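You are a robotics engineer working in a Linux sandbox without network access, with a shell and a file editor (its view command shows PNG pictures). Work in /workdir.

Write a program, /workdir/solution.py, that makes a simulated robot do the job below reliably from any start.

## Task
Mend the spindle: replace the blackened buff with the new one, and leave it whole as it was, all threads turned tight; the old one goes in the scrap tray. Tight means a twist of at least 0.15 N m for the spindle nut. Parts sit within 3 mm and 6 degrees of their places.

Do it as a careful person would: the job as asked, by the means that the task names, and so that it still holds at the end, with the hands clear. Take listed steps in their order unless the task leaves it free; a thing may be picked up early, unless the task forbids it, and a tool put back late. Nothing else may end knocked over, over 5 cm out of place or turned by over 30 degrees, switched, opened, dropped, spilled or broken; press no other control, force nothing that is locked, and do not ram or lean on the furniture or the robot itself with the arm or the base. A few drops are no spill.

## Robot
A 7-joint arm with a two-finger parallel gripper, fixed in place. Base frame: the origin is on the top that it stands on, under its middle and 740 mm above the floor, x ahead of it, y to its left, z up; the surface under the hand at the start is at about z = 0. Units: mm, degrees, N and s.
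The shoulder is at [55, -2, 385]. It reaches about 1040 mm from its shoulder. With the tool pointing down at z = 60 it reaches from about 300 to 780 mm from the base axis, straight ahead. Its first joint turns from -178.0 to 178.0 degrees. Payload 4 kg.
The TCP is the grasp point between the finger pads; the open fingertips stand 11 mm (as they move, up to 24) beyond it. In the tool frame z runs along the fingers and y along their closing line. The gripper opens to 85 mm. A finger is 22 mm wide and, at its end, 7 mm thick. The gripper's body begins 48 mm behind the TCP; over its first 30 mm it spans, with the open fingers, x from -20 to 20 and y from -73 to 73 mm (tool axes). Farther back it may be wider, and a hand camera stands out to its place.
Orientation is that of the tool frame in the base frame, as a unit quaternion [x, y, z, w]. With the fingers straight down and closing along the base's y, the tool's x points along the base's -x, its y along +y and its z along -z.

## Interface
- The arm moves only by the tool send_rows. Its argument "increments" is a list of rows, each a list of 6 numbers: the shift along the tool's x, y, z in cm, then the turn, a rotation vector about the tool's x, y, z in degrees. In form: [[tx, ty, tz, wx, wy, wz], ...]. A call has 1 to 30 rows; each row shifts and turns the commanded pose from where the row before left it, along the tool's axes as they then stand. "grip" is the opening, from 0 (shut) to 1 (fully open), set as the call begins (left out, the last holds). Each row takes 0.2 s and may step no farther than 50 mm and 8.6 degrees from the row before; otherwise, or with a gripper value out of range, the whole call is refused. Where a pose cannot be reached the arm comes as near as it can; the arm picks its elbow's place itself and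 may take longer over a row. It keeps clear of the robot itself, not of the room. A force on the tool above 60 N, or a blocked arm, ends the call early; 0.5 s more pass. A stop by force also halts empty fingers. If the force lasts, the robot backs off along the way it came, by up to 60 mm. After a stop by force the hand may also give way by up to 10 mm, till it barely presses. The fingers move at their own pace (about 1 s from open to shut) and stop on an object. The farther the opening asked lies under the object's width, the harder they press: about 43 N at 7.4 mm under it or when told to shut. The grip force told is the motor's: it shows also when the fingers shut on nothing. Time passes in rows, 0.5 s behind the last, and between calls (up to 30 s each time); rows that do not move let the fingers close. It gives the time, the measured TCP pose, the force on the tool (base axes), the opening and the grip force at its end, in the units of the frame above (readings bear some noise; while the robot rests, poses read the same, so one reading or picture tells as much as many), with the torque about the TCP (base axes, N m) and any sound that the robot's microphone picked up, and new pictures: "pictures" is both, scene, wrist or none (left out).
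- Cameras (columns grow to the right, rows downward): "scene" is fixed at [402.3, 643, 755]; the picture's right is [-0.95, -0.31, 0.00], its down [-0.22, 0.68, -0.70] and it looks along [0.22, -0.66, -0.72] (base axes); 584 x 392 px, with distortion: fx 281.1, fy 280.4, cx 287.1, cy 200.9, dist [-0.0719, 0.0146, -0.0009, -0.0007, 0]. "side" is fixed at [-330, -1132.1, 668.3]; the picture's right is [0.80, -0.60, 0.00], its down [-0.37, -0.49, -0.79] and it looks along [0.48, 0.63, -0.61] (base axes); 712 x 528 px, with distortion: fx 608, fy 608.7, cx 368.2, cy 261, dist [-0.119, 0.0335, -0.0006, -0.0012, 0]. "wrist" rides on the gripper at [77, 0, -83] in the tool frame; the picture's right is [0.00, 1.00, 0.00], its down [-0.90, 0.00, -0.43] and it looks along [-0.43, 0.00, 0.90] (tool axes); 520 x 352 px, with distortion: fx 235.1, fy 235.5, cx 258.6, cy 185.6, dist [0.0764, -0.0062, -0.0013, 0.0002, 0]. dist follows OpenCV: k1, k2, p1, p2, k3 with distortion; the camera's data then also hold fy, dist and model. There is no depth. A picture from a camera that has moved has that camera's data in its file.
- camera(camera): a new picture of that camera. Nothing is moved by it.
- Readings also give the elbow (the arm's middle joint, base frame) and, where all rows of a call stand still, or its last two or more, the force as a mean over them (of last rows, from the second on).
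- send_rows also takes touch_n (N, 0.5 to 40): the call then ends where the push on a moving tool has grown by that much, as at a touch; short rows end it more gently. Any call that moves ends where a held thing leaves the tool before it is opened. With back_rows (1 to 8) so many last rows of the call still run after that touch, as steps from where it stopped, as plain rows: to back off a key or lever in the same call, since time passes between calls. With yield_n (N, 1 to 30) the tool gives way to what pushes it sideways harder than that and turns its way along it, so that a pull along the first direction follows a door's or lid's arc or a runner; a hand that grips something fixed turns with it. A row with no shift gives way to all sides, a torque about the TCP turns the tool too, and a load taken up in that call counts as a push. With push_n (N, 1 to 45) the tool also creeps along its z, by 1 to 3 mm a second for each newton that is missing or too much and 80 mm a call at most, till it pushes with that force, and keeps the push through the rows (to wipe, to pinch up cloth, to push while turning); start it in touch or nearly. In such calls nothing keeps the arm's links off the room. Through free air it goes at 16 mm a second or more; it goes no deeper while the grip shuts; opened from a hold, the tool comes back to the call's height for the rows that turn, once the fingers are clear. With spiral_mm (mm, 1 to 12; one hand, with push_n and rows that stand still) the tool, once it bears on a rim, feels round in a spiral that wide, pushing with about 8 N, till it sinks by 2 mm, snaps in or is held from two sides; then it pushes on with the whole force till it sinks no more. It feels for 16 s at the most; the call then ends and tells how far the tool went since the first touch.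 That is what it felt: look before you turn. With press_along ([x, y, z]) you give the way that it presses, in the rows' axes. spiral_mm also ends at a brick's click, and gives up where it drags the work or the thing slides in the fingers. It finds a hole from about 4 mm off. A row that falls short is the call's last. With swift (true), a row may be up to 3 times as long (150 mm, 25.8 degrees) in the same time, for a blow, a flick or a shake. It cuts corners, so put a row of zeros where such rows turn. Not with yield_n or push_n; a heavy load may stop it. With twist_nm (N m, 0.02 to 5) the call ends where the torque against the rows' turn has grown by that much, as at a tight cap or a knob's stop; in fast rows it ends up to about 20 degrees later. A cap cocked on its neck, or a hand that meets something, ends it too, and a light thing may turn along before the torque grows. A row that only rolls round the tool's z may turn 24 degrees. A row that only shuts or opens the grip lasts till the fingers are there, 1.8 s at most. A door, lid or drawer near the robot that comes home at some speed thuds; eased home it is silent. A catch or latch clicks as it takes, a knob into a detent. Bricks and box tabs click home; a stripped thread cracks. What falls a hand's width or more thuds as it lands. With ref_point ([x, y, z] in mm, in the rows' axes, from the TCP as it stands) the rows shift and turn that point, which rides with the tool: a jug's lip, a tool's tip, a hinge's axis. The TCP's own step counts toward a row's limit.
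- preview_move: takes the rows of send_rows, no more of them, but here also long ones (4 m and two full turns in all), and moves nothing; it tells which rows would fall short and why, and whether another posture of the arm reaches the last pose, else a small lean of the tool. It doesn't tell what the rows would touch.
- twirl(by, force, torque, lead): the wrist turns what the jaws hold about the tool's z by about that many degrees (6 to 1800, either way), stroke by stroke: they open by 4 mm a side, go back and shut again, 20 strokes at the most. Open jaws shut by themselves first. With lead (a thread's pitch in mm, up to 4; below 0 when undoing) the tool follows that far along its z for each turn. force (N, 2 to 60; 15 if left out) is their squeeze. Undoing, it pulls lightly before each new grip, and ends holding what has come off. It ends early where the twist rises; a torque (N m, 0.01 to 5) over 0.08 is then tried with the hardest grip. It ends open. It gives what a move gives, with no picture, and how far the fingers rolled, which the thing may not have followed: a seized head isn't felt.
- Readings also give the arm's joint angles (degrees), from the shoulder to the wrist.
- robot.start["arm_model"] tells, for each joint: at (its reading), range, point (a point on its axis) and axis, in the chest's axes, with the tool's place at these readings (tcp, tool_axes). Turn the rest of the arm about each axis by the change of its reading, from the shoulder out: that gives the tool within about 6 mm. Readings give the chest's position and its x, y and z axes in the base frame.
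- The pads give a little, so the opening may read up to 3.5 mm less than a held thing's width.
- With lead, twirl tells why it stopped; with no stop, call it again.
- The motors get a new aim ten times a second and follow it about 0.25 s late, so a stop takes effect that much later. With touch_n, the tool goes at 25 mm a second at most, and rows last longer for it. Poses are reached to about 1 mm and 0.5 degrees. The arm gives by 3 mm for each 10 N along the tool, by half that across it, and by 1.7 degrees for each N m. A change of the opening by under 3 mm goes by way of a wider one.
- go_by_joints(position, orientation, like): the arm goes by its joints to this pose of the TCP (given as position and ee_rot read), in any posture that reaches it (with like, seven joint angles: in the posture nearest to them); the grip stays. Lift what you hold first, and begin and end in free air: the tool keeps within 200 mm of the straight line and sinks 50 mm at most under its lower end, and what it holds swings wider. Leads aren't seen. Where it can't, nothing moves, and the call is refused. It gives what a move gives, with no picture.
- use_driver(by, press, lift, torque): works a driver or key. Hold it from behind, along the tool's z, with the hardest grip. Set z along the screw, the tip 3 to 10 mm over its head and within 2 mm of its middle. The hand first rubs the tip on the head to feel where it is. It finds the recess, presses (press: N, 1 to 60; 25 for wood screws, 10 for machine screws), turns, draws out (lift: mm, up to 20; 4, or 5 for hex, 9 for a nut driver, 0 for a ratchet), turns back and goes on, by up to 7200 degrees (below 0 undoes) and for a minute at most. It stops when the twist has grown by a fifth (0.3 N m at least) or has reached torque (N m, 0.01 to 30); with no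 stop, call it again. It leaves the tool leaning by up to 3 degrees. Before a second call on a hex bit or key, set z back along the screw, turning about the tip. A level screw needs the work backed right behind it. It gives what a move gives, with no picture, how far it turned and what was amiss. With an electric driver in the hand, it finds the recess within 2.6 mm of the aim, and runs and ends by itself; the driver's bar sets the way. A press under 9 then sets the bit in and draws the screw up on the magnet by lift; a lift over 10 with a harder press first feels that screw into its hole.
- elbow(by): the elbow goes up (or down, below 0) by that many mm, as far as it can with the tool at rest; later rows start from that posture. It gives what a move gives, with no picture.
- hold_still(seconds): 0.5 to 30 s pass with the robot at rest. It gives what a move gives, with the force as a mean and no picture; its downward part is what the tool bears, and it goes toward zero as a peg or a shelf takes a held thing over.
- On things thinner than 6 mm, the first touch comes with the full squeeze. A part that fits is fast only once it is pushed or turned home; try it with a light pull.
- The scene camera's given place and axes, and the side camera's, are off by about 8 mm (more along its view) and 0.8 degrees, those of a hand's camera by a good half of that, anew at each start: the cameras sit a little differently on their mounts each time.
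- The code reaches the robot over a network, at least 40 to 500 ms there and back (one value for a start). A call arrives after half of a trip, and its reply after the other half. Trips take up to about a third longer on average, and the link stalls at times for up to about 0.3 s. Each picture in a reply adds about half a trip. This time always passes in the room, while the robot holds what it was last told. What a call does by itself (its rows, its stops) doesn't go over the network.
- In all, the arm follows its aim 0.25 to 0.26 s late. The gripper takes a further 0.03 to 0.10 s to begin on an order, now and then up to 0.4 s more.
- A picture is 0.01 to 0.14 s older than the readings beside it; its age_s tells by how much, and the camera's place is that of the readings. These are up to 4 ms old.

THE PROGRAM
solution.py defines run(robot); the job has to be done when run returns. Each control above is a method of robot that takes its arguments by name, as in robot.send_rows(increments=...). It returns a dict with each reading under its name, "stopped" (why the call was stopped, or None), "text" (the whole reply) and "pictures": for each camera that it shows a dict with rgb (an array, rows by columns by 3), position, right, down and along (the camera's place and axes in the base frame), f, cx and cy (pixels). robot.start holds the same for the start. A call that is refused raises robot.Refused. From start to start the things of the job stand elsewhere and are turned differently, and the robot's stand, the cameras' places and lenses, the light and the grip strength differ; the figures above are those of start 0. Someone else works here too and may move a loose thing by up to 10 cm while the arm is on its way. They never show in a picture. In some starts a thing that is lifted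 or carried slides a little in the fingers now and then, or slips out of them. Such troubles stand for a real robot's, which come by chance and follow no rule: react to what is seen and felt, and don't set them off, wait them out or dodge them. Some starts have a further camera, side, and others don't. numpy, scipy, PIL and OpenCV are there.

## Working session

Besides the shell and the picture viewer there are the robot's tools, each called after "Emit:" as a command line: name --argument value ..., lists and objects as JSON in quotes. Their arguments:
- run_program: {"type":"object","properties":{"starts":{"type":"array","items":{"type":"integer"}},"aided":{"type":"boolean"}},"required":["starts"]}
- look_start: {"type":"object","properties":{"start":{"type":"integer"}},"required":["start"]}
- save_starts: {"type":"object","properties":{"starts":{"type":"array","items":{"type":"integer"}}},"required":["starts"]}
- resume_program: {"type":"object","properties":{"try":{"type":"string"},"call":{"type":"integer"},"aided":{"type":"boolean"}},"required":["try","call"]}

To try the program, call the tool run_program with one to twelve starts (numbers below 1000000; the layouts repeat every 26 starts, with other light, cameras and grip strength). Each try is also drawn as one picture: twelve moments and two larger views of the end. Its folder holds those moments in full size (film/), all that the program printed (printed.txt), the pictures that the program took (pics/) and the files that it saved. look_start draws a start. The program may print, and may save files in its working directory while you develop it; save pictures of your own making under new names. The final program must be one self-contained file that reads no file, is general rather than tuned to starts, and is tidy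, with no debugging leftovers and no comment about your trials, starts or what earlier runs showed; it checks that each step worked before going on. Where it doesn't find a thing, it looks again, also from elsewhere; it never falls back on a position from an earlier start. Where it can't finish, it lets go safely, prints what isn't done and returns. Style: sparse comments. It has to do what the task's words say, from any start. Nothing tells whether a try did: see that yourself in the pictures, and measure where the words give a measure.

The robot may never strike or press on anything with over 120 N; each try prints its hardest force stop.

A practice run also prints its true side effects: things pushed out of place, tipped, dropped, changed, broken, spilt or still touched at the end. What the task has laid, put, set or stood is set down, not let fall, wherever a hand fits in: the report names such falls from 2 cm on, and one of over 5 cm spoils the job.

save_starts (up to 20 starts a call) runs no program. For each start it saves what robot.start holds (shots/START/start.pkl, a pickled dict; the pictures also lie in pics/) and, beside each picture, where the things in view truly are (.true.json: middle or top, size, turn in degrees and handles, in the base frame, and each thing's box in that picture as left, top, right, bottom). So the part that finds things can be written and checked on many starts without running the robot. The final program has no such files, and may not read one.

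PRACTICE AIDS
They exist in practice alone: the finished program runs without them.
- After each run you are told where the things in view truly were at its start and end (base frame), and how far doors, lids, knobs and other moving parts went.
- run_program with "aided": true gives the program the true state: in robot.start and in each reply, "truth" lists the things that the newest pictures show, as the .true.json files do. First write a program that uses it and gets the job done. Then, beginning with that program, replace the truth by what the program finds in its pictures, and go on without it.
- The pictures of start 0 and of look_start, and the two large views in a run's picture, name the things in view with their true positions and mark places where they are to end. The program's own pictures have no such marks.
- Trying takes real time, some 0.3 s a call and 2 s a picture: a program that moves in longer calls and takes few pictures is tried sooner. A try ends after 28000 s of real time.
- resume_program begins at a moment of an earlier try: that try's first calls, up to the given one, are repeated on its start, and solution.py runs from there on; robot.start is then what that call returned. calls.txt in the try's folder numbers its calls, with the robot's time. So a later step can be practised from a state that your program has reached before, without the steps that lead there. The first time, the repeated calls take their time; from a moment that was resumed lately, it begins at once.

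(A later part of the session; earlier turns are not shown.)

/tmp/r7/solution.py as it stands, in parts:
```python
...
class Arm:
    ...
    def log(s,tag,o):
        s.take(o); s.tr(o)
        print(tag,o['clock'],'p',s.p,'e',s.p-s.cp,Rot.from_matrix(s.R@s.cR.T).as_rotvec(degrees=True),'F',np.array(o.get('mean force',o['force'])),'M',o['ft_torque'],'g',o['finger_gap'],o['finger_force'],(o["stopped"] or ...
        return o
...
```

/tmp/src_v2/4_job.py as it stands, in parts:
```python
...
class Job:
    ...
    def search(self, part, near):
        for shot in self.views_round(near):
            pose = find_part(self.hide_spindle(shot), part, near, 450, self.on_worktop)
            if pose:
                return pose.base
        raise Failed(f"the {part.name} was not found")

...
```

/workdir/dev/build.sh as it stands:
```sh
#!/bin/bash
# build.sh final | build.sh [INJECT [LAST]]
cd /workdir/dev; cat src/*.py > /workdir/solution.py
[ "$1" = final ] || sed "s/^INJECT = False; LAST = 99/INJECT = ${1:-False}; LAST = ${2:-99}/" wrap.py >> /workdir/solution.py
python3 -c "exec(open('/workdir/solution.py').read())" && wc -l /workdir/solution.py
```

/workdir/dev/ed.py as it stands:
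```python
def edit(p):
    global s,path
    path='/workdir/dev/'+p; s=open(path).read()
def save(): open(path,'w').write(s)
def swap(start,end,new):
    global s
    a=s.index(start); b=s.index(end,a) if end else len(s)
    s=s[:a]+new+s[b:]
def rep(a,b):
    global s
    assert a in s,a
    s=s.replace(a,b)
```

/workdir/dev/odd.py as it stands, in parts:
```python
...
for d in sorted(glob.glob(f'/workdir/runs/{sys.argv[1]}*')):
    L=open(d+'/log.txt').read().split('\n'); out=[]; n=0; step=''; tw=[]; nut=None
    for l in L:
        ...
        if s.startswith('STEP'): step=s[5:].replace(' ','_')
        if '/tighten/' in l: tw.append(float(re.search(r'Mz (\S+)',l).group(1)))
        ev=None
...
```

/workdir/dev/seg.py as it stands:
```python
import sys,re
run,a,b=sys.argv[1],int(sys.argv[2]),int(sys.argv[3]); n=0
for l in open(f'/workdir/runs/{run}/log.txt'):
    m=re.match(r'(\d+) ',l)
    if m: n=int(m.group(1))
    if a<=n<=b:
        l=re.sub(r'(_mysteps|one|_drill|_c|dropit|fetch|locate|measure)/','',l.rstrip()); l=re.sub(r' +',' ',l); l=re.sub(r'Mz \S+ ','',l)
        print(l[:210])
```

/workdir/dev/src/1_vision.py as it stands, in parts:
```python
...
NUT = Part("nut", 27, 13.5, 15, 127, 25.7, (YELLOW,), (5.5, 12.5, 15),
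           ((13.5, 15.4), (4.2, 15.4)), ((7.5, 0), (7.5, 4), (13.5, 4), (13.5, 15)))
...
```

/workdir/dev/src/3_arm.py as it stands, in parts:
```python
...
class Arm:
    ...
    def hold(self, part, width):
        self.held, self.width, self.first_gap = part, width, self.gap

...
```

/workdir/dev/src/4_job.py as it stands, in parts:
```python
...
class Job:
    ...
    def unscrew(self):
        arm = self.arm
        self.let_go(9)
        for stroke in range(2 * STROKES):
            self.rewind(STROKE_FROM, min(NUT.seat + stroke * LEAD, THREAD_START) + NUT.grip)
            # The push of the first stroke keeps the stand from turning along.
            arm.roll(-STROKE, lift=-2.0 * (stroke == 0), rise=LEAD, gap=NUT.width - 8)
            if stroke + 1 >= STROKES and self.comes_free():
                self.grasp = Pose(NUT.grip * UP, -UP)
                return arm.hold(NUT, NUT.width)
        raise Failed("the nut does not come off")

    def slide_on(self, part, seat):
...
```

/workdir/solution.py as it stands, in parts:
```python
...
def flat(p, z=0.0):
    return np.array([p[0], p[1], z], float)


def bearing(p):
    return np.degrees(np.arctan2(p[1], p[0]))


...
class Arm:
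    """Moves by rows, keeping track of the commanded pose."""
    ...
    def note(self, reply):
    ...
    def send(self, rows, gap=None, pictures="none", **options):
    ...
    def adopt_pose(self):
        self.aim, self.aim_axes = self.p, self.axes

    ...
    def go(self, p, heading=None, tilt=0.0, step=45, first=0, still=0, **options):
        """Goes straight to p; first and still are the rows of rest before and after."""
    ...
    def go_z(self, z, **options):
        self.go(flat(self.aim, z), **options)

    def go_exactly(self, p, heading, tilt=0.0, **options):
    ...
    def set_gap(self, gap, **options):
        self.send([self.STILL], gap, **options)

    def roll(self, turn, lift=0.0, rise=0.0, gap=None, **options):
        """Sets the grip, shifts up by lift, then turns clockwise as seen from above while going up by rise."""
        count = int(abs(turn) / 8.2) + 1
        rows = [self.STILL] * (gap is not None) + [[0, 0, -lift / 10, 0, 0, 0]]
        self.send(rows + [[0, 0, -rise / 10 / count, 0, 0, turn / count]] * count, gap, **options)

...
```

```bash
cd /workdir; python3 - <<'E'
exec(open('/workdir/dev/ed.py').read())
edit('src/4_job.py')
rep('''                return arm.hold(NUT, NUT.width)
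''','''                arm.hold(NUT, NUT.width)
                return
''')
save()
import re,glob
for d in sorted(glob.glob('/workdir/runs/026*')):
    L=open(d+'/log.txt').read().split('\n')
    tr=[(re.search(r' h(-?\d+)',l)[1],re.search(r'Mz (\S+)',l)[1]) for l in L if '/tighten/' in l]
    pre=[(re.search(r'Mz (\S+)',l)[1],re.search(r' h(-?\d+)',l)[1]) for l in L if 'screw_on/roll' in l][-1]
    print(d[-8:],pre,len(tr),'turn',int(tr[0][0])-int(tr[-1][0]),' '.join(b for a,b in tr))
E
dev/build.sh
```

```text
start213 ('-0.17', '-2') 15 turn 25 -0.02 0.08 0.05 0.19 0.23 0.23 0.22 0.25 0.25 0.22 0.25 0.28 0.28 0.43 0.48
start301 ('-0.08', '-0') 15 turn 25 -0.04 0.07 0.21 0.17 0.26 0.2 0.24 0.26 0.24 0.27 0.27 0.25 0.25 0.3 0.41
start302 ('-0.02', '118') 20 turn 32 -0.02 0.25 0.21 0.27 0.27 0.22 0.28 0.29 0.24 0.26 0.28 0.25 0.19 0.18 0.1 -0.01 0.09 0.17 0.31 0.41
start303 ('-0.13', '-13') 19 turn 32 -0.01 0.2 0.2 0.2 0.23 0.18 0.17 0.11 0.06 0.11 0.21 0.2 0.23 0.2 0.28 0.27 0.24 0.29 0.34
start304 ('-0.15', '123') 13 turn 20 -0.02 0.22 0.21 0.19 0.26 0.24 0.26 0.28 0.27 0.27 0.23 0.34 0.35
start305 ('0.12', '124') 14 turn 24 -0.03 0.06 0.11 0.16 0.2 0.24 0.21 0.23 0.26 0.24 0.24 0.26 0.3 0.41
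start306 ('-0.03', '-8') 11 turn 20 0.0 0.07 0.12 0.19 0.22 0.15 0.2 0.21 0.24 0.29 0.29
start307 ('-0.03', '133') 13 turn 22 -0.02 0.03 0.2 0.23 0.2 0.28 0.28 0.25 0.28 0.26 0.28 0.35 0.4
start308 ('-0.1', '1') 12 turn 20 0.02 0.05 0.25 0.26 0.23 0.27 0.27 0.25 0.23 0.23 0.32 0.38
start309 ('0.0', '-7') 22 turn 36 -0.03 0.18 0.26 0.24 0.26 0.28 0.28 0.26 0.3 0.28 0.3 0.26 0.26 0.26 0.24 0.2 0.18 0.15 0.04 0.24 0.34 0.43
start310 ('0.0', '118') 11 turn 17 0.04 0.24 0.25 0.23 0.26 0.29 0.28 0.28 0.26 0.38 0.33
start311 ('-0.1', '-13') 14 turn 21 -0.05 0.18 0.18 0.19 0.25 0.22 0.31 0.27 0.29 0.28 0.26 0.25 0.38 0.44
1500 /workdir/solution.py
```

```bash
cd /workdir; cat dev/src/*.py > solution.py; cat >> solution.py <<'E'

def run(robot):
    R=robot.start
    arm=Arm.__new__(Arm); arm.robot=robot; arm.held=None; arm.width=0; arm.heard=''; arm.note(R); arm.adopt_pose()
    c=np.array([390.0,498.5,0]); h=bearing(c)
    def nut(): 
        t=[t for t in arm.reply.get('truth') or [] if t['name'] in('spindle nut','spindle stand')]
        return [x['yaw'] for x in t]
    arm.go(flat(c,205),h,gap=40,still=2,pictures='wrist'); print(nut())
    for sign,n in ((1,8),(-1,16)):
        arm.go_exactly(flat(c,153.5),h,gap=38); arm.roll(0,lift=-2.0,gap=0)
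        out=[]
        for i in range(n):
            arm.roll(sign*1.0); arm.send([arm.STILL]*3); out.append((arm.twist,*nut()))
        print(sign,out); arm.set_gap(38)
    arm.go_z(205)
E
```

```text
(no output)
```

Emit:
resume_program --try "runs/026_start304" --call 269 --aided true

```text
start 304: the program ran to its end; ended at 738 s after 57 calls; force stops 0; side effects: none; picture: runs/027_start304/film.png
truly, at the start (base frame, mm): spindle stand middle [390.0, 499.0, 77.0], turned 46.0 degrees; green abrasive wheel middle [390.0, 499.0, 46.0], turned 46.0 degrees; buff middle [217.0, 363.0, 17.0], turned -74.0 degrees; stitched cotton wheel middle [390.0, 499.0, 105.0], turned 46.0 degrees; clamp flange middle [390.0, 499.0, 120.0], turned 46.0 degrees; spindle nut middle [390.0, 499.0, 134.0], turned 46.0 degrees; tip cap middle [390.0, 499.0, 153.0], turned 46.0 degrees; blackened buff middle [390.0, 499.0, 74.0], turned 46.0 degrees; worn tray top [541.0, 704.0, 4.0], turned 47.0 degrees; spindle leaflet middle [154.0, 700.0, 133.0], turned 35.0 degrees; spares board middle [203.0, 318.0, 9.0], turned 34.0 degrees
truly, at the end (base frame, mm): spindle stand middle [390.0, 499.0, 77.0], turned 46.0 degrees; green abrasive wheel middle [390.0, 499.0, 46.0], turned 46.0 degrees; buff middle [390.0, 498.0, 74.0], turned -85.0 degrees; stitched cotton wheel middle [390.0, 498.0, 105.0], turned 22.0 degrees; clamp flange middle [389.0, 499.0, 120.0], turned 45.0 degrees; spindle nut middle [390.0, 499.0, 134.0], turned -149.0 degrees; tip cap middle [258.0, 527.0, 10.0], turned 58.0 degrees; blackened buff middle [540.0, 704.0, 12.0], turned 6.0 degrees; worn tray top [541.0, 704.0, 4.0], turned 47.0 degrees; scrap tray middle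 [541.0, 704.0, 15.0], turned 47.0 degrees; spindle leaflet middle [154.0, 700.0, 133.0], turned 35.0 degrees; spares board middle [203.0, 318.0, 9.0], turned 34.0 degrees
[46.0, -165.0]
1 [(0.1, 46.0, -165.0), (0.07, 46.0, -165.0), (0.03, 46.0, -165.0), (0.05, 46.0, -165.0), (0.06, 46.0, -165.0), (0.19, 46.0, -165.0), (0.27, 46.0, -165.0), (0.31, 46.0, -165.0)]
-1 [(-0.26, 46.0, -164.0), (-0.22, 46.0, -163.0), (-0.29, 46.0, -162.0), (-0.26, 46.0, -161.0), (-0.27, 46.0, -160.0), (-0.28, 46.0, -159.0), (-0.28, 46.0, -158.0), (-0.26, 46.0, -157.0), (-0.25, 46.0, -156.0), (-0.25, 46.0, -155.0), (-0.19, 46.0, -154.0), (-0.26, 46.0, -153.0), (-0.18, 46.0, -152.0), (-0.22, 46.0, -151.0), (-0.19, 46.0, -150.0), (-0.12, 46.0, -149.0)]
```

```bash
cd /workdir; dev/build.sh
```

```text
1500 /workdir/solution.py
```

Emit:
run_program --starts '[312,313,314,315,316,317,318,319,320,321,322,323]' --aided true

```text
start 312: the program ran to its end; ended at 838 s after 322 calls; force stops 0; side effects: none; picture: runs/028_start312/film.png
truly, at the start (base frame, mm): spindle stand middle [130.0, -566.0, 77.0], turned -116.0 degrees; green abrasive wheel middle [130.0, -566.0, 46.0], turned -116.0 degrees; buff middle [104.0, -414.0, 15.0], turned 135.0 degrees; stitched cotton wheel middle [130.0, -566.0, 105.0], turned -116.0 degrees; clamp flange middle [130.0, -566.0, 120.0], turned -116.0 degrees; spindle nut middle [130.0, -566.0, 134.0], turned -116.0 degrees; tip cap middle [130.0, -566.0, 153.0], turned -116.0 degrees; blackened buff middle [130.0, -566.0, 74.0], turned -116.0 degrees; worn tray top [43.0, -777.0, 4.0], turned -102.0 degrees; spares board middle [79.0, -294.0, 9.0], turned -72.0 degrees; spindle leaflet middle [367.0, -573.0, 133.0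], turned -91.0 degrees
truly, at the end (base frame, mm): spindle stand middle [130.0, -566.0, 77.0], turned -116.0 degrees; green abrasive wheel middle [130.0, -566.0, 46.0], turned -116.0 degrees; buff middle [130.0, -566.0, 74.0], turned 108.0 degrees; stitched cotton wheel middle [131.0, -566.0, 105.0], turned -115.0 degrees; clamp flange middle [131.0, -566.0, 120.0], turned -116.0 degrees; spindle nut middle [130.0, -566.0, 134.0], turned 19.0 degrees; tip cap middle [130.0, -566.0, 153.0], turned -121.0 degrees; blackened buff middle [46.0, -775.0, 12.0], turned -165.0 degrees; worn tray top [43.0, -777.0, 4.0], turned -102.0 degrees; spindle leaflet middle [367.0, -573.0, 133.0], turned -91.0 degrees; scrap tray middle [43.0, -777.0, 15.0], turned -102.0 degrees; spares board middle [79.0, -294.0, 9.0], turned -72.0 degrees
The spindle is mended and the blackened buff is in the scrap tray.

start 313: the program ran to its end; ended at 684 s after 302 calls; force stops 0; side effects: none; picture: runs/028_start313/film.png
truly, at the start (base frame, mm): spindle stand middle [394.0, 492.0, 77.0], turned 85.0 degrees; green abrasive wheel middle [394.0, 492.0, 46.0], turned 85.0 degrees; wheel spacer middle [394.0, 492.0, 59.0], turned 85.0 degrees; buff middle [305.0, 360.0, 17.0], turned 89.0 degrees; wheel spacer middle [394.0, 492.0, 89.0], turned 85.0 degrees; stitched cotton wheel middle [394.0, 492.0, 105.0], turned 85.0 degrees; clamp flange middle [394.0, 492.0, 120.0], turned 85.0 degrees; spindle nut middle [394.0, 492.0, 134.0], turned 85.0 degrees; tip cap middle [394.0, 492.0, 153.0], turned 85.0 degrees; blackened buff middle [394.0, 492.0, 74.0], turned 85.0 degrees; worn tray top [515.0, 644.0, 4.0], turned 28.0 degrees
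truly, at the end (base frame, mm): spindle stand middle [394.0, 492.0, 77.0], turned 85.0 degrees; green abrasive wheel middle [394.0, 492.0, 46.0], turned 85.0 degrees; wheel spacer middle [394.0, 492.0, 59.0], turned 85.0 degrees; buff middle [393.0, 492.0, 74.0], turned 92.0 degrees; wheel spacer middle [394.0, 493.0, 89.0], turned 41.0 degrees; stitched cotton wheel middle [394.0, 492.0, 105.0], turned 84.0 degrees; clamp flange middle [393.0, 492.0, 120.0], turned 85.0 degrees; spindle nut middle [394.0, 492.0, 134.0], turned 140.0 degrees; tip cap middle [394.0, 492.0, 153.0], turned 93.0 degrees; blackened buff middle [514.0, 643.0, 12.0], turned 48.0 degrees; worn tray top [515.0, 644.0, 4.0], turned 28.0 degrees; spindle leaflet middle [143.0, 599.0, 133.0], turned 43.0 degrees; scrap tray middle [515.0, 644.0, 15.0], turned 28.0 degrees; spares board middle [224.0, 270.0, 9.0], turned 21.0 degrees
The spindle is mended and the blackened buff is in the scrap tray.

start 314: the program ran to its end; ended at 716 s after 301 calls; force stops 0; side effects: none; picture: runs/028_start314/film.png
truly, at the start (base frame, mm): spindle stand middle [394.0, 508.0, 77.0], turned 75.0 degrees; green abrasive wheel middle [394.0, 508.0, 46.0], turned 75.0 degrees; buff middle [297.0, 382.0, 8.0], turned 49.0 degrees; stitched cotton wheel middle [394.0, 508.0, 105.0], turned 75.0 degrees; clamp flange middle [394.0, 508.0, 120.0], turned 75.0 degrees; spindle nut middle [394.0, 508.0, 134.0], turned 75.0 degrees; tip cap middle [394.0, 508.0, 153.0], turned 75.0 degrees; blackened buff middle [394.0, 508.0, 74.0], turned 75.0 degrees; worn tray top [619.0, 551.0, 4.0], turned 78.0 degrees; spares board middle [195.0, 251.0, 9.0], turned 20.0 degrees
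truly, at the end (base frame, mm): spindle stand middle [394.0, 508.0, 77.0], turned 75.0 degrees; green abrasive wheel middle [394.0, 508.0, 46.0], turned 75.0 degrees; buff middle [394.0, 508.0, 74.0], turned -15.0 degrees; stitched cotton wheel middle [394.0, 508.0, 105.0], turned 81.0 degrees; clamp flange middle [394.0, 508.0, 120.0], turned 74.0 degrees; spindle nut middle [394.0, 508.0, 134.0], turned -150.0 degrees; tip cap middle [394.0, 508.0, 153.0], turned 75.0 degrees; blackened buff middle [619.0, 551.0, 12.0], turned 25.0 degrees; worn tray top [619.0, 551.0, 4.0], turned 78.0 degrees; spindle leaflet middle [199.0, 652.0, 133.0], turned 42.0 degrees; scrap tray middle [619.0, 551.0, 15.0], turned 78.0 degrees; spares board middle [194.0, 251.0, 9.0], turned 20.0 degrees
The spindle is mended and the blackened buff is in the scrap tray.

start 315: the program ran to its end; ended at 860 s after 312 calls; force stops 0; side effects: none; picture: runs/028_start315/film.png
truly, at the start (base frame, mm): spindle stand middle [74.0, -569.0, 77.0], turned -59.0 degrees; green abrasive wheel middle [74.0, -569.0, 46.0], turned -59.0 degrees; buff middle [197.0, -434.0, 8.0], turned -41.0 degrees; stitched cotton wheel middle [74.0, -569.0, 105.0], turned -59.0 degrees; clamp flange middle [74.0, -569.0, 120.0], turned -59.0 degrees; spindle nut middle [74.0, -569.0, 134.0], turned -59.0 degrees; tip cap middle [74.0, -569.0, 153.0], turned -59.0 degrees; blackened buff middle [74.0, -569.0, 74.0], turned -59.0 degrees; worn tray top [23.0, -768.0, 4.0], turned -73.0 degrees; spindle leaflet middle [407.0, -546.0, 133.0], turned -73.0 degrees; spares board middle [33.0, -286.0, 9.0], turned -97.0 degrees
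truly, at the end (base frame, mm): spindle stand middle [74.0, -569.0, 77.0], turned -59.0 degrees; green abrasive wheel middle [74.0, -569.0, 46.0], turned -59.0 degrees; buff middle [74.0, -568.0, 74.0], turned -54.0 degrees; stitched cotton wheel middle [73.0, -569.0, 105.0], turned -24.0 degrees; clamp flange middle [74.0, -568.0, 120.0], turned -59.0 degrees; spindle nut middle [74.0, -569.0, 134.0], turned 85.0 degrees; tip cap middle [74.0, -569.0, 153.0], turned -58.0 degrees; blackened buff middle [23.0, -770.0, 12.0], turned -105.0 degrees; worn tray top [23.0, -768.0, 4.0], turned -73.0 degrees; scrap tray middle [23.0, -768.0, 15.0], turned -73.0 degrees; spindle leaflet middle [407.0, -546.0, 133.0], turned -73.0 degrees; spares board middle [33.0, -286.0, 9.0], turned -97.0 degrees
The spindle is mended and the blackened buff is in the scrap tray.

start 316: the program ran to its end; ended at 765 s after 311 calls; force stops 0; side effects: none; picture: runs/028_start316/film.png
truly, at the start (base frame, mm): spindle stand middle [105.0, -666.0, 77.0], turned -88.0 degrees; green abrasive wheel middle [105.0, -666.0, 46.0], turned -88.0 degrees; buff middle [214.0, -423.0, 8.0], turned 91.0 degrees; stitched cotton wheel middle [105.0, -666.0, 105.0], turned -88.0 degrees; clamp flange middle [105.0, -666.0, 120.0], turned -88.0 degrees; spindle nut middle [105.0, -666.0, 134.0], turned -88.0 degrees; tip cap middle [105.0, -666.0, 153.0], turned -88.0 degrees; blackened buff middle [105.0, -666.0, 74.0], turned -88.0 degrees; worn tray top [93.0, -830.0, 4.0], turned -94.0 degrees; spindle leaflet middle [391.0, -586.0, 133.0], turned -92.0 degrees; spares board middle [41.0, -335.0, 9.0], turned -87.0 degrees
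truly, at the end (base frame, mm): spindle stand middle [105.0, -666.0, 77.0], turned -88.0 degrees; green abrasive wheel middle [105.0, -666.0, 46.0], turned -88.0 degrees; buff middle [105.0, -666.0, 74.0], turned 73.0 degrees; stitched cotton wheel middle [105.0, -665.0, 105.0], turned -86.0 degrees; clamp flange middle [105.0, -666.0, 120.0], turned -90.0 degrees; spindle nut middle [105.0, -666.0, 134.0], turned 78.0 degrees; tip cap middle [105.0, -666.0, 153.0], turned -88.0 degrees; blackened buff middle [93.0, -830.0, 12.0], turned -131.0 degrees; worn tray top [93.0, -830.0, 4.0], turned -94.0 degrees; scrap tray middle [93.0, -830.0, 15.0], turned -94.0 degrees; spindle leaflet middle [391.0, -586.0, 133.0], turned -92.0 degrees; spares board middle [41.0, -335.0, 9.0], turned -87.0 degrees
The spindle is mended and the blackened buff is in the scrap tray.

start 317: the program ran to its end; ended at 758 s after 294 calls; force stops 0; side effects: none; picture: runs/028_start317/film.png
truly, at the start (base frame, mm): spindle stand middle [74.0, -584.0, 77.0], turned -113.0 degrees; green abrasive wheel middle [74.0, -584.0, 46.0], turned -113.0 degrees; buff middle [144.0, -398.0, 17.0], turned 37.0 degrees; stitched cotton wheel middle [74.0, -584.0, 105.0], turned -113.0 degrees; clamp flange middle [74.0, -584.0, 120.0], turned -113.0 degrees; spindle nut middle [74.0, -584.0, 134.0], turned -113.0 degrees; tip cap middle [74.0, -584.0, 153.0], turned -113.0 degrees; blackened buff middle [74.0, -584.0, 74.0], turned -113.0 degrees; worn tray top [61.0, -788.0, 4.0], turned -101.0 degrees; spares board middle [102.0, -344.0, 9.0], turned -95.0 degrees
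truly, at the end (base frame, mm): spindle stand middle [74.0, -584.0, 77.0], turned -113.0 degrees; green abrasive wheel middle [74.0, -584.0, 46.0], turned -113.0 degrees; buff middle [74.0, -585.0, 74.0], turned 23.0 degrees; stitched cotton wheel middle [74.0, -584.0, 105.0], turned -112.0 degrees; clamp flange middle [73.0, -584.0, 120.0], turned -107.0 degrees; spindle nut middle [74.0, -584.0, 134.0], turned 2.0 degrees; tip cap middle [74.0, -584.0, 153.0], turned -116.0 degrees; blackened buff middle [62.0, -787.0, 12.0], turned -156.0 degrees; worn tray top [61.0, -788.0, 4.0], turned -101.0 degrees; scrap tray middle [61.0, -788.0, 15.0], turned -101.0 degrees; spares board middle [102.0, -344.0, 9.0], turned -95.0 degrees; spindle leaflet middle [406.0, -533.0, 133.0], turned -77.0 degrees
The spindle is mended and the blackened buff is in the scrap tray.

start 318: the program ran to its end; ended at 828 s after 329 calls; force stops 0; side effects: none; picture: runs/028_start318/film.png
truly, at the start (base frame, mm): spindle stand middle [82.0, -562.0, 77.0], turned -107.0 degrees; green abrasive wheel middle [82.0, -562.0, 46.0], turned -107.0 degrees; buff middle [115.0, -292.0, 17.0], turned 162.0 degrees; stitched cotton wheel middle [82.0, -562.0, 105.0], turned -107.0 degrees; clamp flange middle [82.0, -562.0, 120.0], turned -107.0 degrees; spindle nut middle [82.0, -562.0, 134.0], turned -107.0 degrees; tip cap middle [82.0, -562.0, 153.0], turned -107.0 degrees; blackened buff middle [82.0, -562.0, 74.0], turned -107.0 degrees; worn tray top [81.0, -801.0, 4.0], turned -107.0 degrees; spindle leaflet middle [384.0, -508.0, 133.0], turned -90.0 degrees; spares board middle [86.0, -276.0, 9.0], turned -90.0 degrees
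truly, at the end (base frame, mm): spindle stand middle [82.0, -562.0, 77.0], turned -107.0 degrees; green abrasive wheel middle [82.0, -562.0, 46.0], turned -107.0 degrees; buff middle [82.0, -563.0, 74.0], turned 148.0 degrees; stitched cotton wheel middle [82.0, -562.0, 105.0], turned -108.0 degrees; clamp flange middle [82.0, -562.0, 120.0], turned -105.0 degrees; spindle nut middle [82.0, -562.0, 134.0], turned 11.0 degrees; tip cap middle [82.0, -562.0, 153.0], turned -124.0 degrees; blackened buff middle [81.0, -801.0, 12.0], turned -150.0 degrees; worn tray top [81.0, -801.0, 4.0], turned -107.0 degrees; spindle leaflet middle [384.0, -508.0, 133.0], turned -90.0 degrees; scrap tray middle [81.0, -801.0, 15.0], turned -107.0 degrees; spares board middle [86.0, -276.0, 9.0], turned -90.0 degrees
The spindle is mended and the blackened buff is in the scrap tray.

start 319: the program ran to its end; ended at 782 s after 320 calls; force stops 0; side effects: none; picture: runs/028_start319/film.png
truly, at the start (base frame, mm): spindle stand middle [410.0, 491.0, 77.0], turned 17.0 degrees; green abrasive wheel middle [410.0, 491.0, 46.0], turned 17.0 degrees; buff middle [245.0, 270.0, 17.0], turned 22.0 degrees; stitched cotton wheel middle [410.0, 491.0, 105.0], turned 17.0 degrees; clamp flange middle [410.0, 491.0, 120.0], turned 17.0 degrees; spindle nut middle [410.0, 491.0, 134.0], turned 17.0 degrees; tip cap middle [410.0, 491.0, 153.0], turned 17.0 degrees; blackened buff middle [410.0, 491.0, 74.0], turned 17.0 degrees; worn tray top [587.0, 596.0, 4.0], turned 31.0 degrees; spares board middle [267.0, 212.0, 9.0], turned 45.0 degrees
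truly, at the end (base frame, mm): spindle stand middle [410.0, 491.0, 77.0], turned 17.0 degrees; green abrasive wheel middle [410.0, 491.0, 46.0], turned 17.0 degrees; buff middle [410.0, 490.0, 74.0], turned 7.0 degrees; stitched cotton wheel middle [410.0, 490.0, 105.0], turned 22.0 degrees; clamp flange middle [410.0, 491.0, 120.0], turned 17.0 degrees; spindle nut middle [410.0, 491.0, 134.0], turned 146.0 degrees; tip cap middle [410.0, 491.0, 153.0], turned 15.0 degrees; blackened buff middle [585.0, 596.0, 12.0], turned -29.0 degrees; worn tray top [587.0, 596.0, 4.0], turned 31.0 degrees; scrap tray middle [587.0, 596.0, 15.0], turned 31.0 degrees; spindle leaflet middle [179.0, 678.0, 133.0], turned 58.0 degrees; spares board middle [267.0, 212.0, 9.0], turned 45.0 degrees
The spindle is mended and the blackened buff is in the scrap tray.

start 320: the program ran to its end; ended at 784 s after 355 calls; force stops 0; side effects: none; picture: runs/028_start320/film.png
truly, at the start (base frame, mm): spindle stand middle [67.0, -581.0, 77.0], turned -103.0 degrees; green abrasive wheel middle [67.0, -581.0, 46.0], turned -103.0 degrees; buff middle [214.0, -591.0, 8.0], turned 92.0 degrees; stitched cotton wheel middle [67.0, -581.0, 105.0], turned -103.0 degrees; clamp flange middle [67.0, -581.0, 120.0], turned -103.0 degrees; spindle nut middle [67.0, -581.0, 134.0], turned -103.0 degrees; tip cap middle [67.0, -581.0, 153.0], turned -103.0 degrees; blackened buff middle [67.0, -581.0, 74.0], turned -103.0 degrees; worn tray top [120.0, -762.0, 4.0], turned -73.0 degrees
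truly, at the end (base frame, mm): spindle stand middle [67.0, -581.0, 77.0], turned -103.0 degrees; green abrasive wheel middle [67.0, -581.0, 46.0], turned -103.0 degrees; buff middle [66.0, -581.0, 74.0], turned 157.0 degrees; stitched cotton wheel middle [66.0, -580.0, 105.0], turned -98.0 degrees; clamp flange middle [67.0, -580.0, 120.0], turned 25.0 degrees; spindle nut middle [67.0, -581.0, 134.0], turned 8.0 degrees; tip cap middle [67.0, -581.0, 153.0], turned -103.0 degrees; blackened buff middle [121.0, -761.0, 12.0], turned -141.0 degrees; worn tray top [120.0, -762.0, 4.0], turned -73.0 degrees; scrap tray middle [120.0, -762.0, 15.0], turned -73.0 degrees; spindle leaflet middle [386.0, -566.0, 133.0], turned -82.0 degrees; spares board middle [101.0, -288.0, 9.0], turned -80.0 degrees
The spindle is mended and the blackened buff is in the scrap tray.

start 321: the program ran to its end; ended at 788 s after 324 calls; force stops 0; side effects: none; picture: runs/028_start321/film.png
truly, at the start (base frame, mm): spindle stand middle [138.0, -609.0, 77.0], turned -140.0 degrees; green abrasive wheel middle [138.0, -609.0, 46.0], turned -140.0 degrees; buff middle [172.0, -427.0, 17.0], turned -71.0 degrees; stitched cotton wheel middle [138.0, -609.0, 105.0], turned -140.0 degrees; clamp flange middle [138.0, -609.0, 120.0], turned -140.0 degrees; spindle nut middle [138.0, -609.0, 134.0], turned -140.0 degrees; tip cap middle [138.0, -609.0, 153.0], turned -140.0 degrees; blackened buff middle [138.0, -609.0, 74.0], turned -140.0 degrees; worn tray top [72.0, -826.0, 4.0], turned -95.0 degrees
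truly, at the end (base frame, mm): spindle stand middle [138.0, -609.0, 77.0], turned -140.0 degrees; green abrasive wheel middle [138.0, -609.0, 46.0], turned -140.0 degrees; buff middle [137.0, -609.0, 74.0], turned -110.0 degrees; stitched cotton wheel middle [137.0, -609.0, 105.0], turned -138.0 degrees; clamp flange middle [137.0, -609.0, 120.0], turned -165.0 degrees; spindle nut middle [138.0, -609.0, 134.0], turned -21.0 degrees; tip cap middle [138.0, -609.0, 153.0], turned -144.0 degrees; blackened buff middle [71.0, -825.0, 12.0], turned 172.0 degrees; worn tray top [72.0, -826.0, 4.0], turned -95.0 degrees; spindle leaflet middle [353.0, -555.0, 133.0], turned -92.0 degrees; scrap tray middle [72.0, -826.0, 15.0], turned -95.0 degrees; spares board middle [65.0, -364.0, 9.0], turned -90.0 degrees
The spindle is mended and the blackened buff is in the scrap tray.

start 322: the program ran to its end; ended at 749 s after 313 calls; force stops 0; side effects: none; picture: runs/028_start322/film.png
truly, at the start (base frame, mm): spindle stand middle [391.0, 531.0, 77.0], turned 59.0 degrees; green abrasive wheel middle [391.0, 531.0, 46.0], turned 59.0 degrees; buff middle [307.0, 327.0, 17.0], turned -173.0 degrees; stitched cotton wheel middle [391.0, 531.0, 105.0], turned 59.0 degrees; clamp flange middle [391.0, 531.0, 120.0], turned 59.0 degrees; spindle nut middle [391.0, 531.0, 134.0], turned 59.0 degrees; tip cap middle [391.0, 531.0, 153.0], turned 59.0 degrees; blackened buff middle [391.0, 531.0, 74.0], turned 59.0 degrees; worn tray top [545.0, 656.0, 4.0], turned 20.0 degrees; spares board middle [224.0, 259.0, 9.0], turned 56.0 degrees
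truly, at the end (base frame, mm): spindle stand middle [391.0, 531.0, 77.0], turned 59.0 degrees; green abrasive wheel middle [391.0, 531.0, 46.0], turned 59.0 degrees; buff middle [391.0, 531.0, 74.0], turned -175.0 degrees; stitched cotton wheel middle [391.0, 531.0, 105.0], turned 57.0 degrees; clamp flange middle [391.0, 530.0, 120.0], turned 60.0 degrees; spindle nut middle [391.0, 531.0, 134.0], turned -159.0 degrees; tip cap middle [391.0, 531.0, 153.0], turned 58.0 degrees; blackened buff middle [544.0, 658.0, 12.0], turned 17.0 degrees; worn tray top [545.0, 656.0, 4.0], turned 20.0 degrees; spindle leaflet middle [182.0, 676.0, 133.0], turned 42.0 degrees; scrap tray middle [545.0, 656.0, 15.0], turned 20.0 degrees; spares board middle [224.0, 259.0, 9.0], turned 56.0 degrees
The spindle is mended and the blackened buff is in the scrap tray.

start 323: the program ran to its end; ended at 886 s after 351 calls; force stops 0; side effects: none; picture: runs/028_start323/film.png
truly, at the start (base frame, mm): spindle stand middle [55.0, -597.0, 77.0], turned -63.0 degrees; green abrasive wheel middle [55.0, -597.0, 46.0], turned -63.0 degrees; buff middle [207.0, -311.0, 13.0], turned -23.0 degrees; stitched cotton wheel middle [55.0, -597.0, 105.0], turned -63.0 degrees; clamp flange middle [55.0, -597.0, 120.0], turned -63.0 degrees; spindle nut middle [55.0, -597.0, 134.0], turned -63.0 degrees; tip cap middle [55.0, -597.0, 153.0], turned -63.0 degrees; blackened buff middle [55.0, -597.0, 74.0], turned -63.0 degrees; worn tray top [19.0, -775.0, 4.0], turned -98.0 degrees; spares board middle [81.0, -257.0, 9.0], turned -98.0 degrees
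truly, at the end (base frame, mm): spindle stand middle [50.0, -590.0, 77.0], turned -69.0 degrees; green abrasive wheel middle [50.0, -590.0, 46.0], turned -69.0 degrees; buff middle [50.0, -589.0, 74.0], turned -39.0 degrees; stitched cotton wheel middle [50.0, -590.0, 105.0], turned -68.0 degrees; clamp flange middle [50.0, -589.0, 120.0], turned -67.0 degrees; spindle nut middle [50.0, -590.0, 134.0], turned 78.0 degrees; tip cap middle [50.0, -590.0, 153.0], turned -64.0 degrees; blackened buff middle [19.0, -774.0, 12.0], turned -107.0 degrees; worn tray top [19.0, -775.0, 4.0], turned -98.0 degrees; scrap tray middle [19.0, -775.0, 15.0], turned -98.0 degrees; spindle leaflet middle [420.0, -566.0, 133.0], turned -104.0 degrees; spares board middle [81.0, -257.0, 9.0], turned -98.0 degrees
The spindle is mended and the blackened buff is in the scrap tray.
```

```bash
cd /workdir; python3 dev/odd.py 028
```

```text
028_start312 twist [0.33, 0.49] spiral@155(new_buff_put_on) spiral@175(spacer_put_on) spiral@194(cotton_wheel_put_on) spiral@316(cap_put_on)
028_start313 twist [0.33, 0.44] 
028_start314 twist [0.29, 0.29] spiral@146(new_buff_put_on) spiral@178(cotton_wheel_put_on) spiral@294(cap_put_on)
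028_start315 twist [0.31, 0.29] spiral@150(new_buff_put_on) pick-@181(cotton_wheel_put_on) tumbled@184 spiral@196
028_start316 twist [0.35, 0.46] tumbled@177(cotton_wheel_put_on)
028_start317 twist [0.29, 0.29] SLIP@187(flange_put_on) tumbled@189
028_start318 twist [0.31, 0.3] spiral@144(new_buff_put_on) spiral@180(cotton_wheel_put_on) pick-@294(cap_put_on) tumbled@297 tumbled@312
028_start319 twist [0.33, 0.4] spiral@153(new_buff_put_on) spiral@191(cotton_wheel_put_on) spiral@313(cap_put_on)
028_start320 twist [0.29, 0.39] SLIP@76(flange_park) feel 114@82 pick-@144(new_buff_put_on) tumbled@147 tumbled@161 tumbled@214(flange_put_on) tumbled@232
028_start321 twist [0.3, 0.42] pick-@195(flange_put_on) tumbled@198
028_start322 twist [0.4, 0.47] 
028_start323 twist [0.3, 0.29] spiral@145(new_buff_put_on) spiral@155 spiral@157 spiral@159 spiral@161(new_buff_put_on) on-@162 tumbled@174 spiral@225(cotton_wheel_put_on) spiral@242(flange_put_on)
```

```bash
cd /workdir; python3 dev/seg.py 028_start323 132 192 | cut -c1-190; grep -m3 " buff \[" runs/028_start323/log.txt
```

```text
132 325.7 g/pick/travel/go 5 {'grip': 64} [ 205.8 -311.9 205.8] h9 t35 F [0.2 0.3 0.1] g 63.7 q [-64 19 31 76]
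133 327.1 g/pick/travel/go 4 {'grip': 64} [ 206. -310.1 59.6] h9 t35 F [-0.1 1.1 0.2] g 63.7 q [-42 31 11 78]
134 328.2 g/pick/go_exactly/go 3 [ 205.9 -310. 56.3] h9 t35 F [-0.3 0.2 0.1] g 63.7 q [-42 31 10 78]
135 329.4 g/pick/go_exactly/go 3 [ 204.2 -312. 55.4] h9 t35 F [ 0. 0.3 -0.1] g 63.7 q [-42 31 10 78]
136 331.4 g/pick/go 7 {'touch_n': 4} [ 202.8 -312.6 25.3] h9 t35 F [-0.4 -0.3 0.4] g 63.7 q [-38 33 7 80]
137 332.6 g/pick/close_on/set_gap 1 {'grip': 42} [ 202.7 -312.7 25.4] h9 t35 F [-0.2 0.2 0.3] g 52.8 q [-38 33 7 80]
138 334.0 g/pick/go_z/go 4 [ 203.1 -311.7 91.1] h9 t35 F [ 1. 0. -0.2] g 52.8 q [-47 30 14 77]
 HELD buff [-3.7 -0.1 12.2] 13
 # pick (new buff) -> True
139 335.2 g/put_on/slide_on/arrive/look/travel/go 3 [ 208.5 -314.5 205.6] h9 t35 F [ 0.9 0.8 -0.3] g 52.8 q [-64 20 30 75]
140 338.7 g/put_on/slide_on/arrive/look/travel/go 15 [ 53.9 -598.3 206.3] h-85 t0 F [-0.1 -0.3 -0.1] g 52.8 q [-8 6 63 2]
 # fit_plate () -> ([ 55.37 -596.76 0. ] 27.10)
141 341.7 g/put_on/slide_on/go 11 [ 47. -596.8 205.2] h-10 t35 F [-0.2 0.4 0.7] g 52.8 q [-50 10 59 87]
142 342.9 g/put_on/slide_on/go_exactly/go 3 [ 47.8 -597.3 189.4] h-10 t35 F [ 0.1 -0.2 -0.5] g 52.8 q [-50 10 58 87]
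143 344.1 g/put_on/slide_on/go_exactly/go 3 [ 49.9 -595.5 189.5] h-10 t35 F [ 0.2 -0.1 0. ] g 52.8 q [-50 10 57 87]
144 347.3 g/put_on/slide_on/go_z/go 26 {'touch_n': 5} [ 50.9 -596.4 146.3] h-10 t35 F [ 1.2 -0.5 0.2] g 52.8 q [-49 11 53 89] the force on the tool changed by a
145 364.4 g/put_on/slide_on/feel_for_hole 3 {'push_n': 8, 'spiral_mm': 2} [ 51.5 -596. 144.8] h-10 t36 F [ 1.1 -0.2 7.5] g 52.8 q [-48 10 52 90]
146 366.4 g/put_on/slide_on/go_z/go 7 [ 53. -591.9 199.7] h-10 t35 F [ 0.4 0.9 -0.2] g 52.8 q [-49 8 57 87]
 MOVED spindle stand [52.0, -596.0, 77.0] 0
 MOVED green abrasive wheel [53.0, -596.0, 46.0] 0
147 367.4 g/put_on/slide_on/arrive/look/travel/go 2 [ 55. -594.1 255. ] h-10 t35 F [-0.4 0.3 -0.7] g 52.8 q [-50 6 63 85]
148 370.4 g/put_on/slide_on/arrive/look/travel/go 12 [ 57.6 -594. 254. ] h-84 t-1 F [ 0.1 -0.1 0.5] g 52.8 q [-10 8 70 1]
149 371.8 g/put_on/slide_on/arrive/look/travel/go 4 [ 57.3 -593.4 197.3] h-85 t-1 F [ 0.1 -0.6 -0.4] g 52.8 q [-9 8 63 0]
 # fit_plate () -> ([ 52.82 -595.44 0. ] 24.56)
150 374.7 g/put_on/slide_on/go 11 [ 49.2 -591.6 198.6] h-10 t35 F [-0.3 -0.6 0.3] g 52.8 q [-52 12 59 85]
151 375.9 g/put_on/slide_on/go_exactly/go 3 [ 49.7 -591.9 182.4] h-10 t35 F [ 0. -0.3 -0.6] g 52.8 q [-51 12 58 86]
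152 377.0 g/put_on/slide_on/go_exactly/go 3 [ 49.4 -593.6 187.7] h-10 t35 F [-0.2 -0.2 0. ] g 52.8 q [-51 12 58 86]
153 378.2 g/put_on/slide_on/go_exactly/go 3 [ 47. -594.1 188.8] h-10 t35 F [ 0.2 0.1 -0.4] g 52.8 q [-51 12 57 86]
154 379.9 g/put_on/slide_on/go_z/go 26 {'touch_n': 5} [ 46.9 -593.3 176.3] h-10 t35 F [0.5 0.2 0.9] g 52.8 q [-51 12 56 87] the force on the tool changed by a
155 400.5 g/put_on/slide_on/feel_for_hole 3 {'push_n': 8, 'spiral_mm': 4} [ 48.6 -595.2 134.6] h-12 t37 F [1.3 0.8 6.1] g 52.8 q [-49 12 51 88]
156 401.5 g/put_on/slide_on/go_z/go 12 {'touch_n': 5} [ 48.6 -595.1 134.2] h-12 t37 F [ 0.9 -0.1 1. ] g 52.4 q [-49 12 51 88] the force on the tool changed by a
157 418.7 g/put_on/slide_on/feel_for_hole 3 {'push_n': 8, 'spiral_mm': 2} [ 48.2 -594.9 131.9] h-11 t37 F [-2. 3.6 7.7] g 52.4 q [-48 11 52 90]
158 419.8 g/put_on/slide_on/go_z/go 12 {'touch_n': 5} [ 48.2 -594.7 131.8] h-12 t37 F [-0.4 -2.9 0.8] g 52.4 q [-49 10 50 90] the force on the tool changed by a
159 436.9 g/put_on/slide_on/feel_for_hole 3 {'push_n': 8, 'spiral_mm': 2} [ 47. -594.5 128.7] h-12 t37 F [-2.2 1.9 7.4] g 52.4 q [-48 10 51 90]
 MOVED green abrasive wheel [51.0, -595.0, 46.0] 0
160 438.1 g/put_on/slide_on/go_z/go 11 {'touch_n': 5} [ 46.9 -594.5 128.4] h-11 t37 F [1.6 1.2 0.9] g 52.4 q [-48 10 52 91] the force on the tool changed by a
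161 455.2 g/put_on/slide_on/feel_for_hole 3 {'push_n': 8, 'spiral_mm': 2} [ 47.1 -594.6 120.7] h-12 t37 F [2.1 0.7 7.5] g 52.4 q [-47 9 50 91]
162 457.6 g/put_on/slide_on/go_z/go 9 [ 47.4 -595.1 200.8] h-11 t37 F [-0.4 0.6 -0.4] g 52.4 q [-48 7 58 89]
 MOVED spindle stand [50.0, -590.0, 77.0] 0
 MOVED green abrasive wheel [50.0, -590.0, 46.0] 0
 MOVED wheel spacer [50.0, -590.0, 59.0] 0
 MOVED wheel spacer [-40.0, -505.0, 7.0] 0
 # slide_on (new buff) -> False
163 458.4 g/put_on/go_z/go 1 [ 47.8 -595.1 200.4] h-11 t37 F [ 0.1 -0.1 0.2] g 52.4 q [-48 7 58 89]
 MOVED wheel spacer [50.0, -590.0, 59.0] 0
 MOVED wheel spacer [-40.0, -505.0, 7.0] 0
164 459.4 g/put_on/park/set_down/travel/go 2 [ 50.4 -594.7 254.4] h-11 t36 F [ 0.3 0.4 -0.2] g 52.4 q [-50 5 63 86]
 MOVED wheel spacer [50.0, -590.0, 59.0] 0
 MOVED wheel spacer [-40.0, -505.0, 7.0] 0
165 460.8 g/put_on/park/set_down/travel/go 4 [ 30.7 -460.2 254.2] h-10 t34 F [ 0.8 -0.3 0.4] g 52.4 q [-54 4 53 91]
 MOVED wheel spacer [50.0, -590.0, 59.0] 0
 MOVED wheel spacer [-40.0, -505.0, 7.0] 0
166 462.4 g/put_on/park/set_down/travel/go 5 [ 28.8 -458.8 48.1] h-9 t35 F [-0.5 0.2 -0.5] g 52.4 q [-42 14 33 98]
 MOVED wheel spacer [50.0, -590.0, 59.0] 0
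 MOVED wheel spacer [-40.0, -505.0, 7.0] 0
167 465.2 g/put_on/park/set_down/go 13 {'touch_n': 3} [ 26.4 -460. 24.2] h-9 t35 F [-0.9 -0.3 1.7] g 52.4 q [-41 14 32 98] the force on the tool changed by a
 MOVED wheel spacer [50.0, -590.0, 59.0] 0
 MOVED wheel spacer [-40.0, -505.0, 7.0] 0
168 466.2 g/put_on/park/set_down/let_go/set_gap 1 {'grip': 64} [ 25.5 -460.3 24. ] h-9 t35 F [-0.1 0.2 0.1] g 64.3 q [-41 14 32 98]
 MOVED wheel spacer [50.0, -590.0, 59.0] 0
 TRUE buff [29.0, -460.0, 8.0] 0
 MOVED wheel spacer [-40.0, -505.0, 7.0] 0
169 467.2 g/put_on/park/set_down/go_z/go 2 [ 27.6 -458.2 89.1] h-9 t35 F [0.1 0.6 0.5] g 64.3 q [-45 12 36 96]
 MOVED wheel spacer [50.0, -590.0, 59.0] 0
 MOVED wheel spacer [-40.0, -505.0, 7.0] 0
 # set_down () -> True
170 467.9 g/recover/go_z/go 1 [ 27.3 -458.2 90.9] h-9 t35 F [-0.5 0.2 0.8] g 64.3 q [-45 12 36 96]
 MOVED wheel spacer [50.0, -590.0, 59.0] 0
 MOVED wheel spacer [-40.0, -505.0, 7.0] 0
171 469.5 g/close_view/look/travel/go 5 {'grip': 70} [ 26.8 -460.3 91.3] h-10 t-0 F [ 0.8 -0.2 0.4] g 70.5 q [-15 22 32 65]
 MOVED wheel spacer [50.0, -590.0, 59.0] 0
 MOVED wheel spacer [-40.0, -505.0, 7.0] 0
172 472.1 g/close_view/look/travel/go 10 {'grip': 70} [ 32. -461.9 109.8] h-85 t-1 F [ 0.3 0. -0.4] g 70.5 q [ 4 -5 33 13]
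 MOVED wheel spacer [50.0, -590.0, 59.0] 0
 MOVED wheel spacer [-40.0, -505.0, 7.0] 0
173 473.3 g/close_view/look/travel/go 3 {'grip': 70} [ 31.9 -461.6 109.3] h-85 t-1 F [-0.1 0. 0. ] g 70.5 q [ 4 -4 33 13]
 # find_upright (new buff) -> ([ 29.66 -460.28 0. ] [0. 0. 1.])
174 475.1 g/close_view/look/travel/go 4 {'grip': 70} [ 24.3 -386.5 111.6] h-85 t-1 F [0.1 0.6 0.1] g 70.5 q [ 4 -4 24 15]
 # find_tumbled (new buff) -> ([ 29.65 -460.27 0. ] [0. 0. 1.])
175 482.2 g/pick/travel/go 1 {'grip': 64} [ 24.8 -418.5 110.3] h-84 t-1 F [0.3 0.7 1.3] g 64.4 q [ 4 -5 28 14]
176 484.8 g/pick/travel/go 10 {'grip': 64} [ 22.3 -460.5 91.7] h-10 t-1 F [-0.3 0.1 -0.2] g 64.4 q [-14 21 32 66]
177 486.4 g/pick/travel/go 5 {'grip': 64} [ 23.1 -460.4 90.8] h-10 t35 F [ 1.3 -0.9 -1.2] g 64.4 q [-45 12 37 96]
178 487.1 g/pick/travel/go 1 {'grip': 64} [ 23.9 -459.5 58.9] h-10 t35 F [ 0.2 -0.2 -0.9] g 64.4 q [-43 13 34 97]
179 488.3 g/pick/go_exactly/go 3 [ 23. -458.9 55.2] h-10 t35 F [-0.1 -0.2 0.2] g 64.4 q [-43 13 34 97]
180 489.5 g/pick/go_exactly/go 3 [ 26.2 -459.6 55.9] h-11 t35 F [-0.1 -0.1 -0. ] g 64.4 q [-43 13 32 97]
181 491.5 g/pick/go 7 {'touch_n': 4} [ 25.3 -461. 25. ] h-11 t35 F [ 0. -0.2 -0.3] g 64.4 q [-41 14 30 98]
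182 492.7 g/pick/close_on/set_gap 1 {'grip': 42} [ 25.5 -460.7 25.2] h-11 t35 F [-0.2 0.1 0.3] g 52.1 q [-41 14 30 98]
183 494.1 g/pick/go_z/go 4 [ 26.5 -460.7 91.1] h-11 t35 F [-0.2 0.2 0.4] g 52.1 q [-45 12 34 95]
 HELD buff [-6.9 -0.4 16. ] 0
 # pick (new buff) -> True
184 495.2 g/put_on/slide_on/arrive/look/travel/go 3 [ 28.5 -457.6 207.3] h-11 t35 F [ 0. -0.4 -0.1] g 52.1 q [-52 6 46 92]
185 498.4 g/put_on/slide_on/arrive/look/travel/go 13 [ 52.1 -597.7 205.8] h-85 t0 F [-0. -0.2 0.1] g 52.1 q [-1 2 63 5]
 MOVED wheel spacer [50.0, -590.0, 59.0] 0
 MOVED wheel spacer [-40.0, -505.0, 7.0] 0
 # fit_plate () -> ([ 50.06 -589.26 0. ] 21.19)
186 499.8 g/put_on/slide_on/arrive/look/travel/go 3 [ 49.1 -590.9 205.9] h-85 t0 F [-0.1 0.1 0. ] g 52.1 q [-1 2 62 5]
 # fit_plate () -> ([ 49.9 -589.24 0. ] 21.13)
187 502.9 g/put_on/slide_on/go 11 [ 45.8 -588.8 205.3] h-10 t35 F [ 0. -0.2 -0.2] g 52.1 q [-45 4 58 91]
188 504.1 g/put_on/slide_on/go_exactly/go 3 [ 45.8 -588.4 188.3] h-10 t35 F [ 0.2 0. -0.6] g 52.1 q [-44 4 57 91]
189 510.2 g/put_on/slide_on/go_z/go 26 {'touch_n': 5} [ 46.2 -588.5 91.4] h-10 t35 F [-0.4 -0.4 0.4] g 52.1 q [-42 6 49 95] the force on the tool changed by a
 # slide_on (new buff) -> True
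190 511.2 g/put_on/let_go/set_gap 1 {'grip': 61} [ 46.4 -587.8 91.5] h-10 t35 F [ 0. -0.3 0.2] g 61.2 q [-42 6 49 95]
 TRUE buff [50.0, -589.0, 74.0] 0
191 513.1 g/put_on/go_z/go 6 [ 47.8 -588.2 203.3] h-10 t35 F [ 0.2 -0.1 0.5] g 61.2 q [-44 3 58 91]
STEP spacer put_on
192 514.1 g/close_view/look/travel/go 2 [ 45.6 -588.8 257.7] h-10 t35 F [-0.1 -0.2 -0.3] g 61.2 q [-45 2 64 89]
      TRUE buff [207.0, -311.0, 13.0] 13
      TRUE blackened buff [55.0, -597.0, 74.0] 0
      HELD blackened buff [-8.5  0.4 15.5] 0
```

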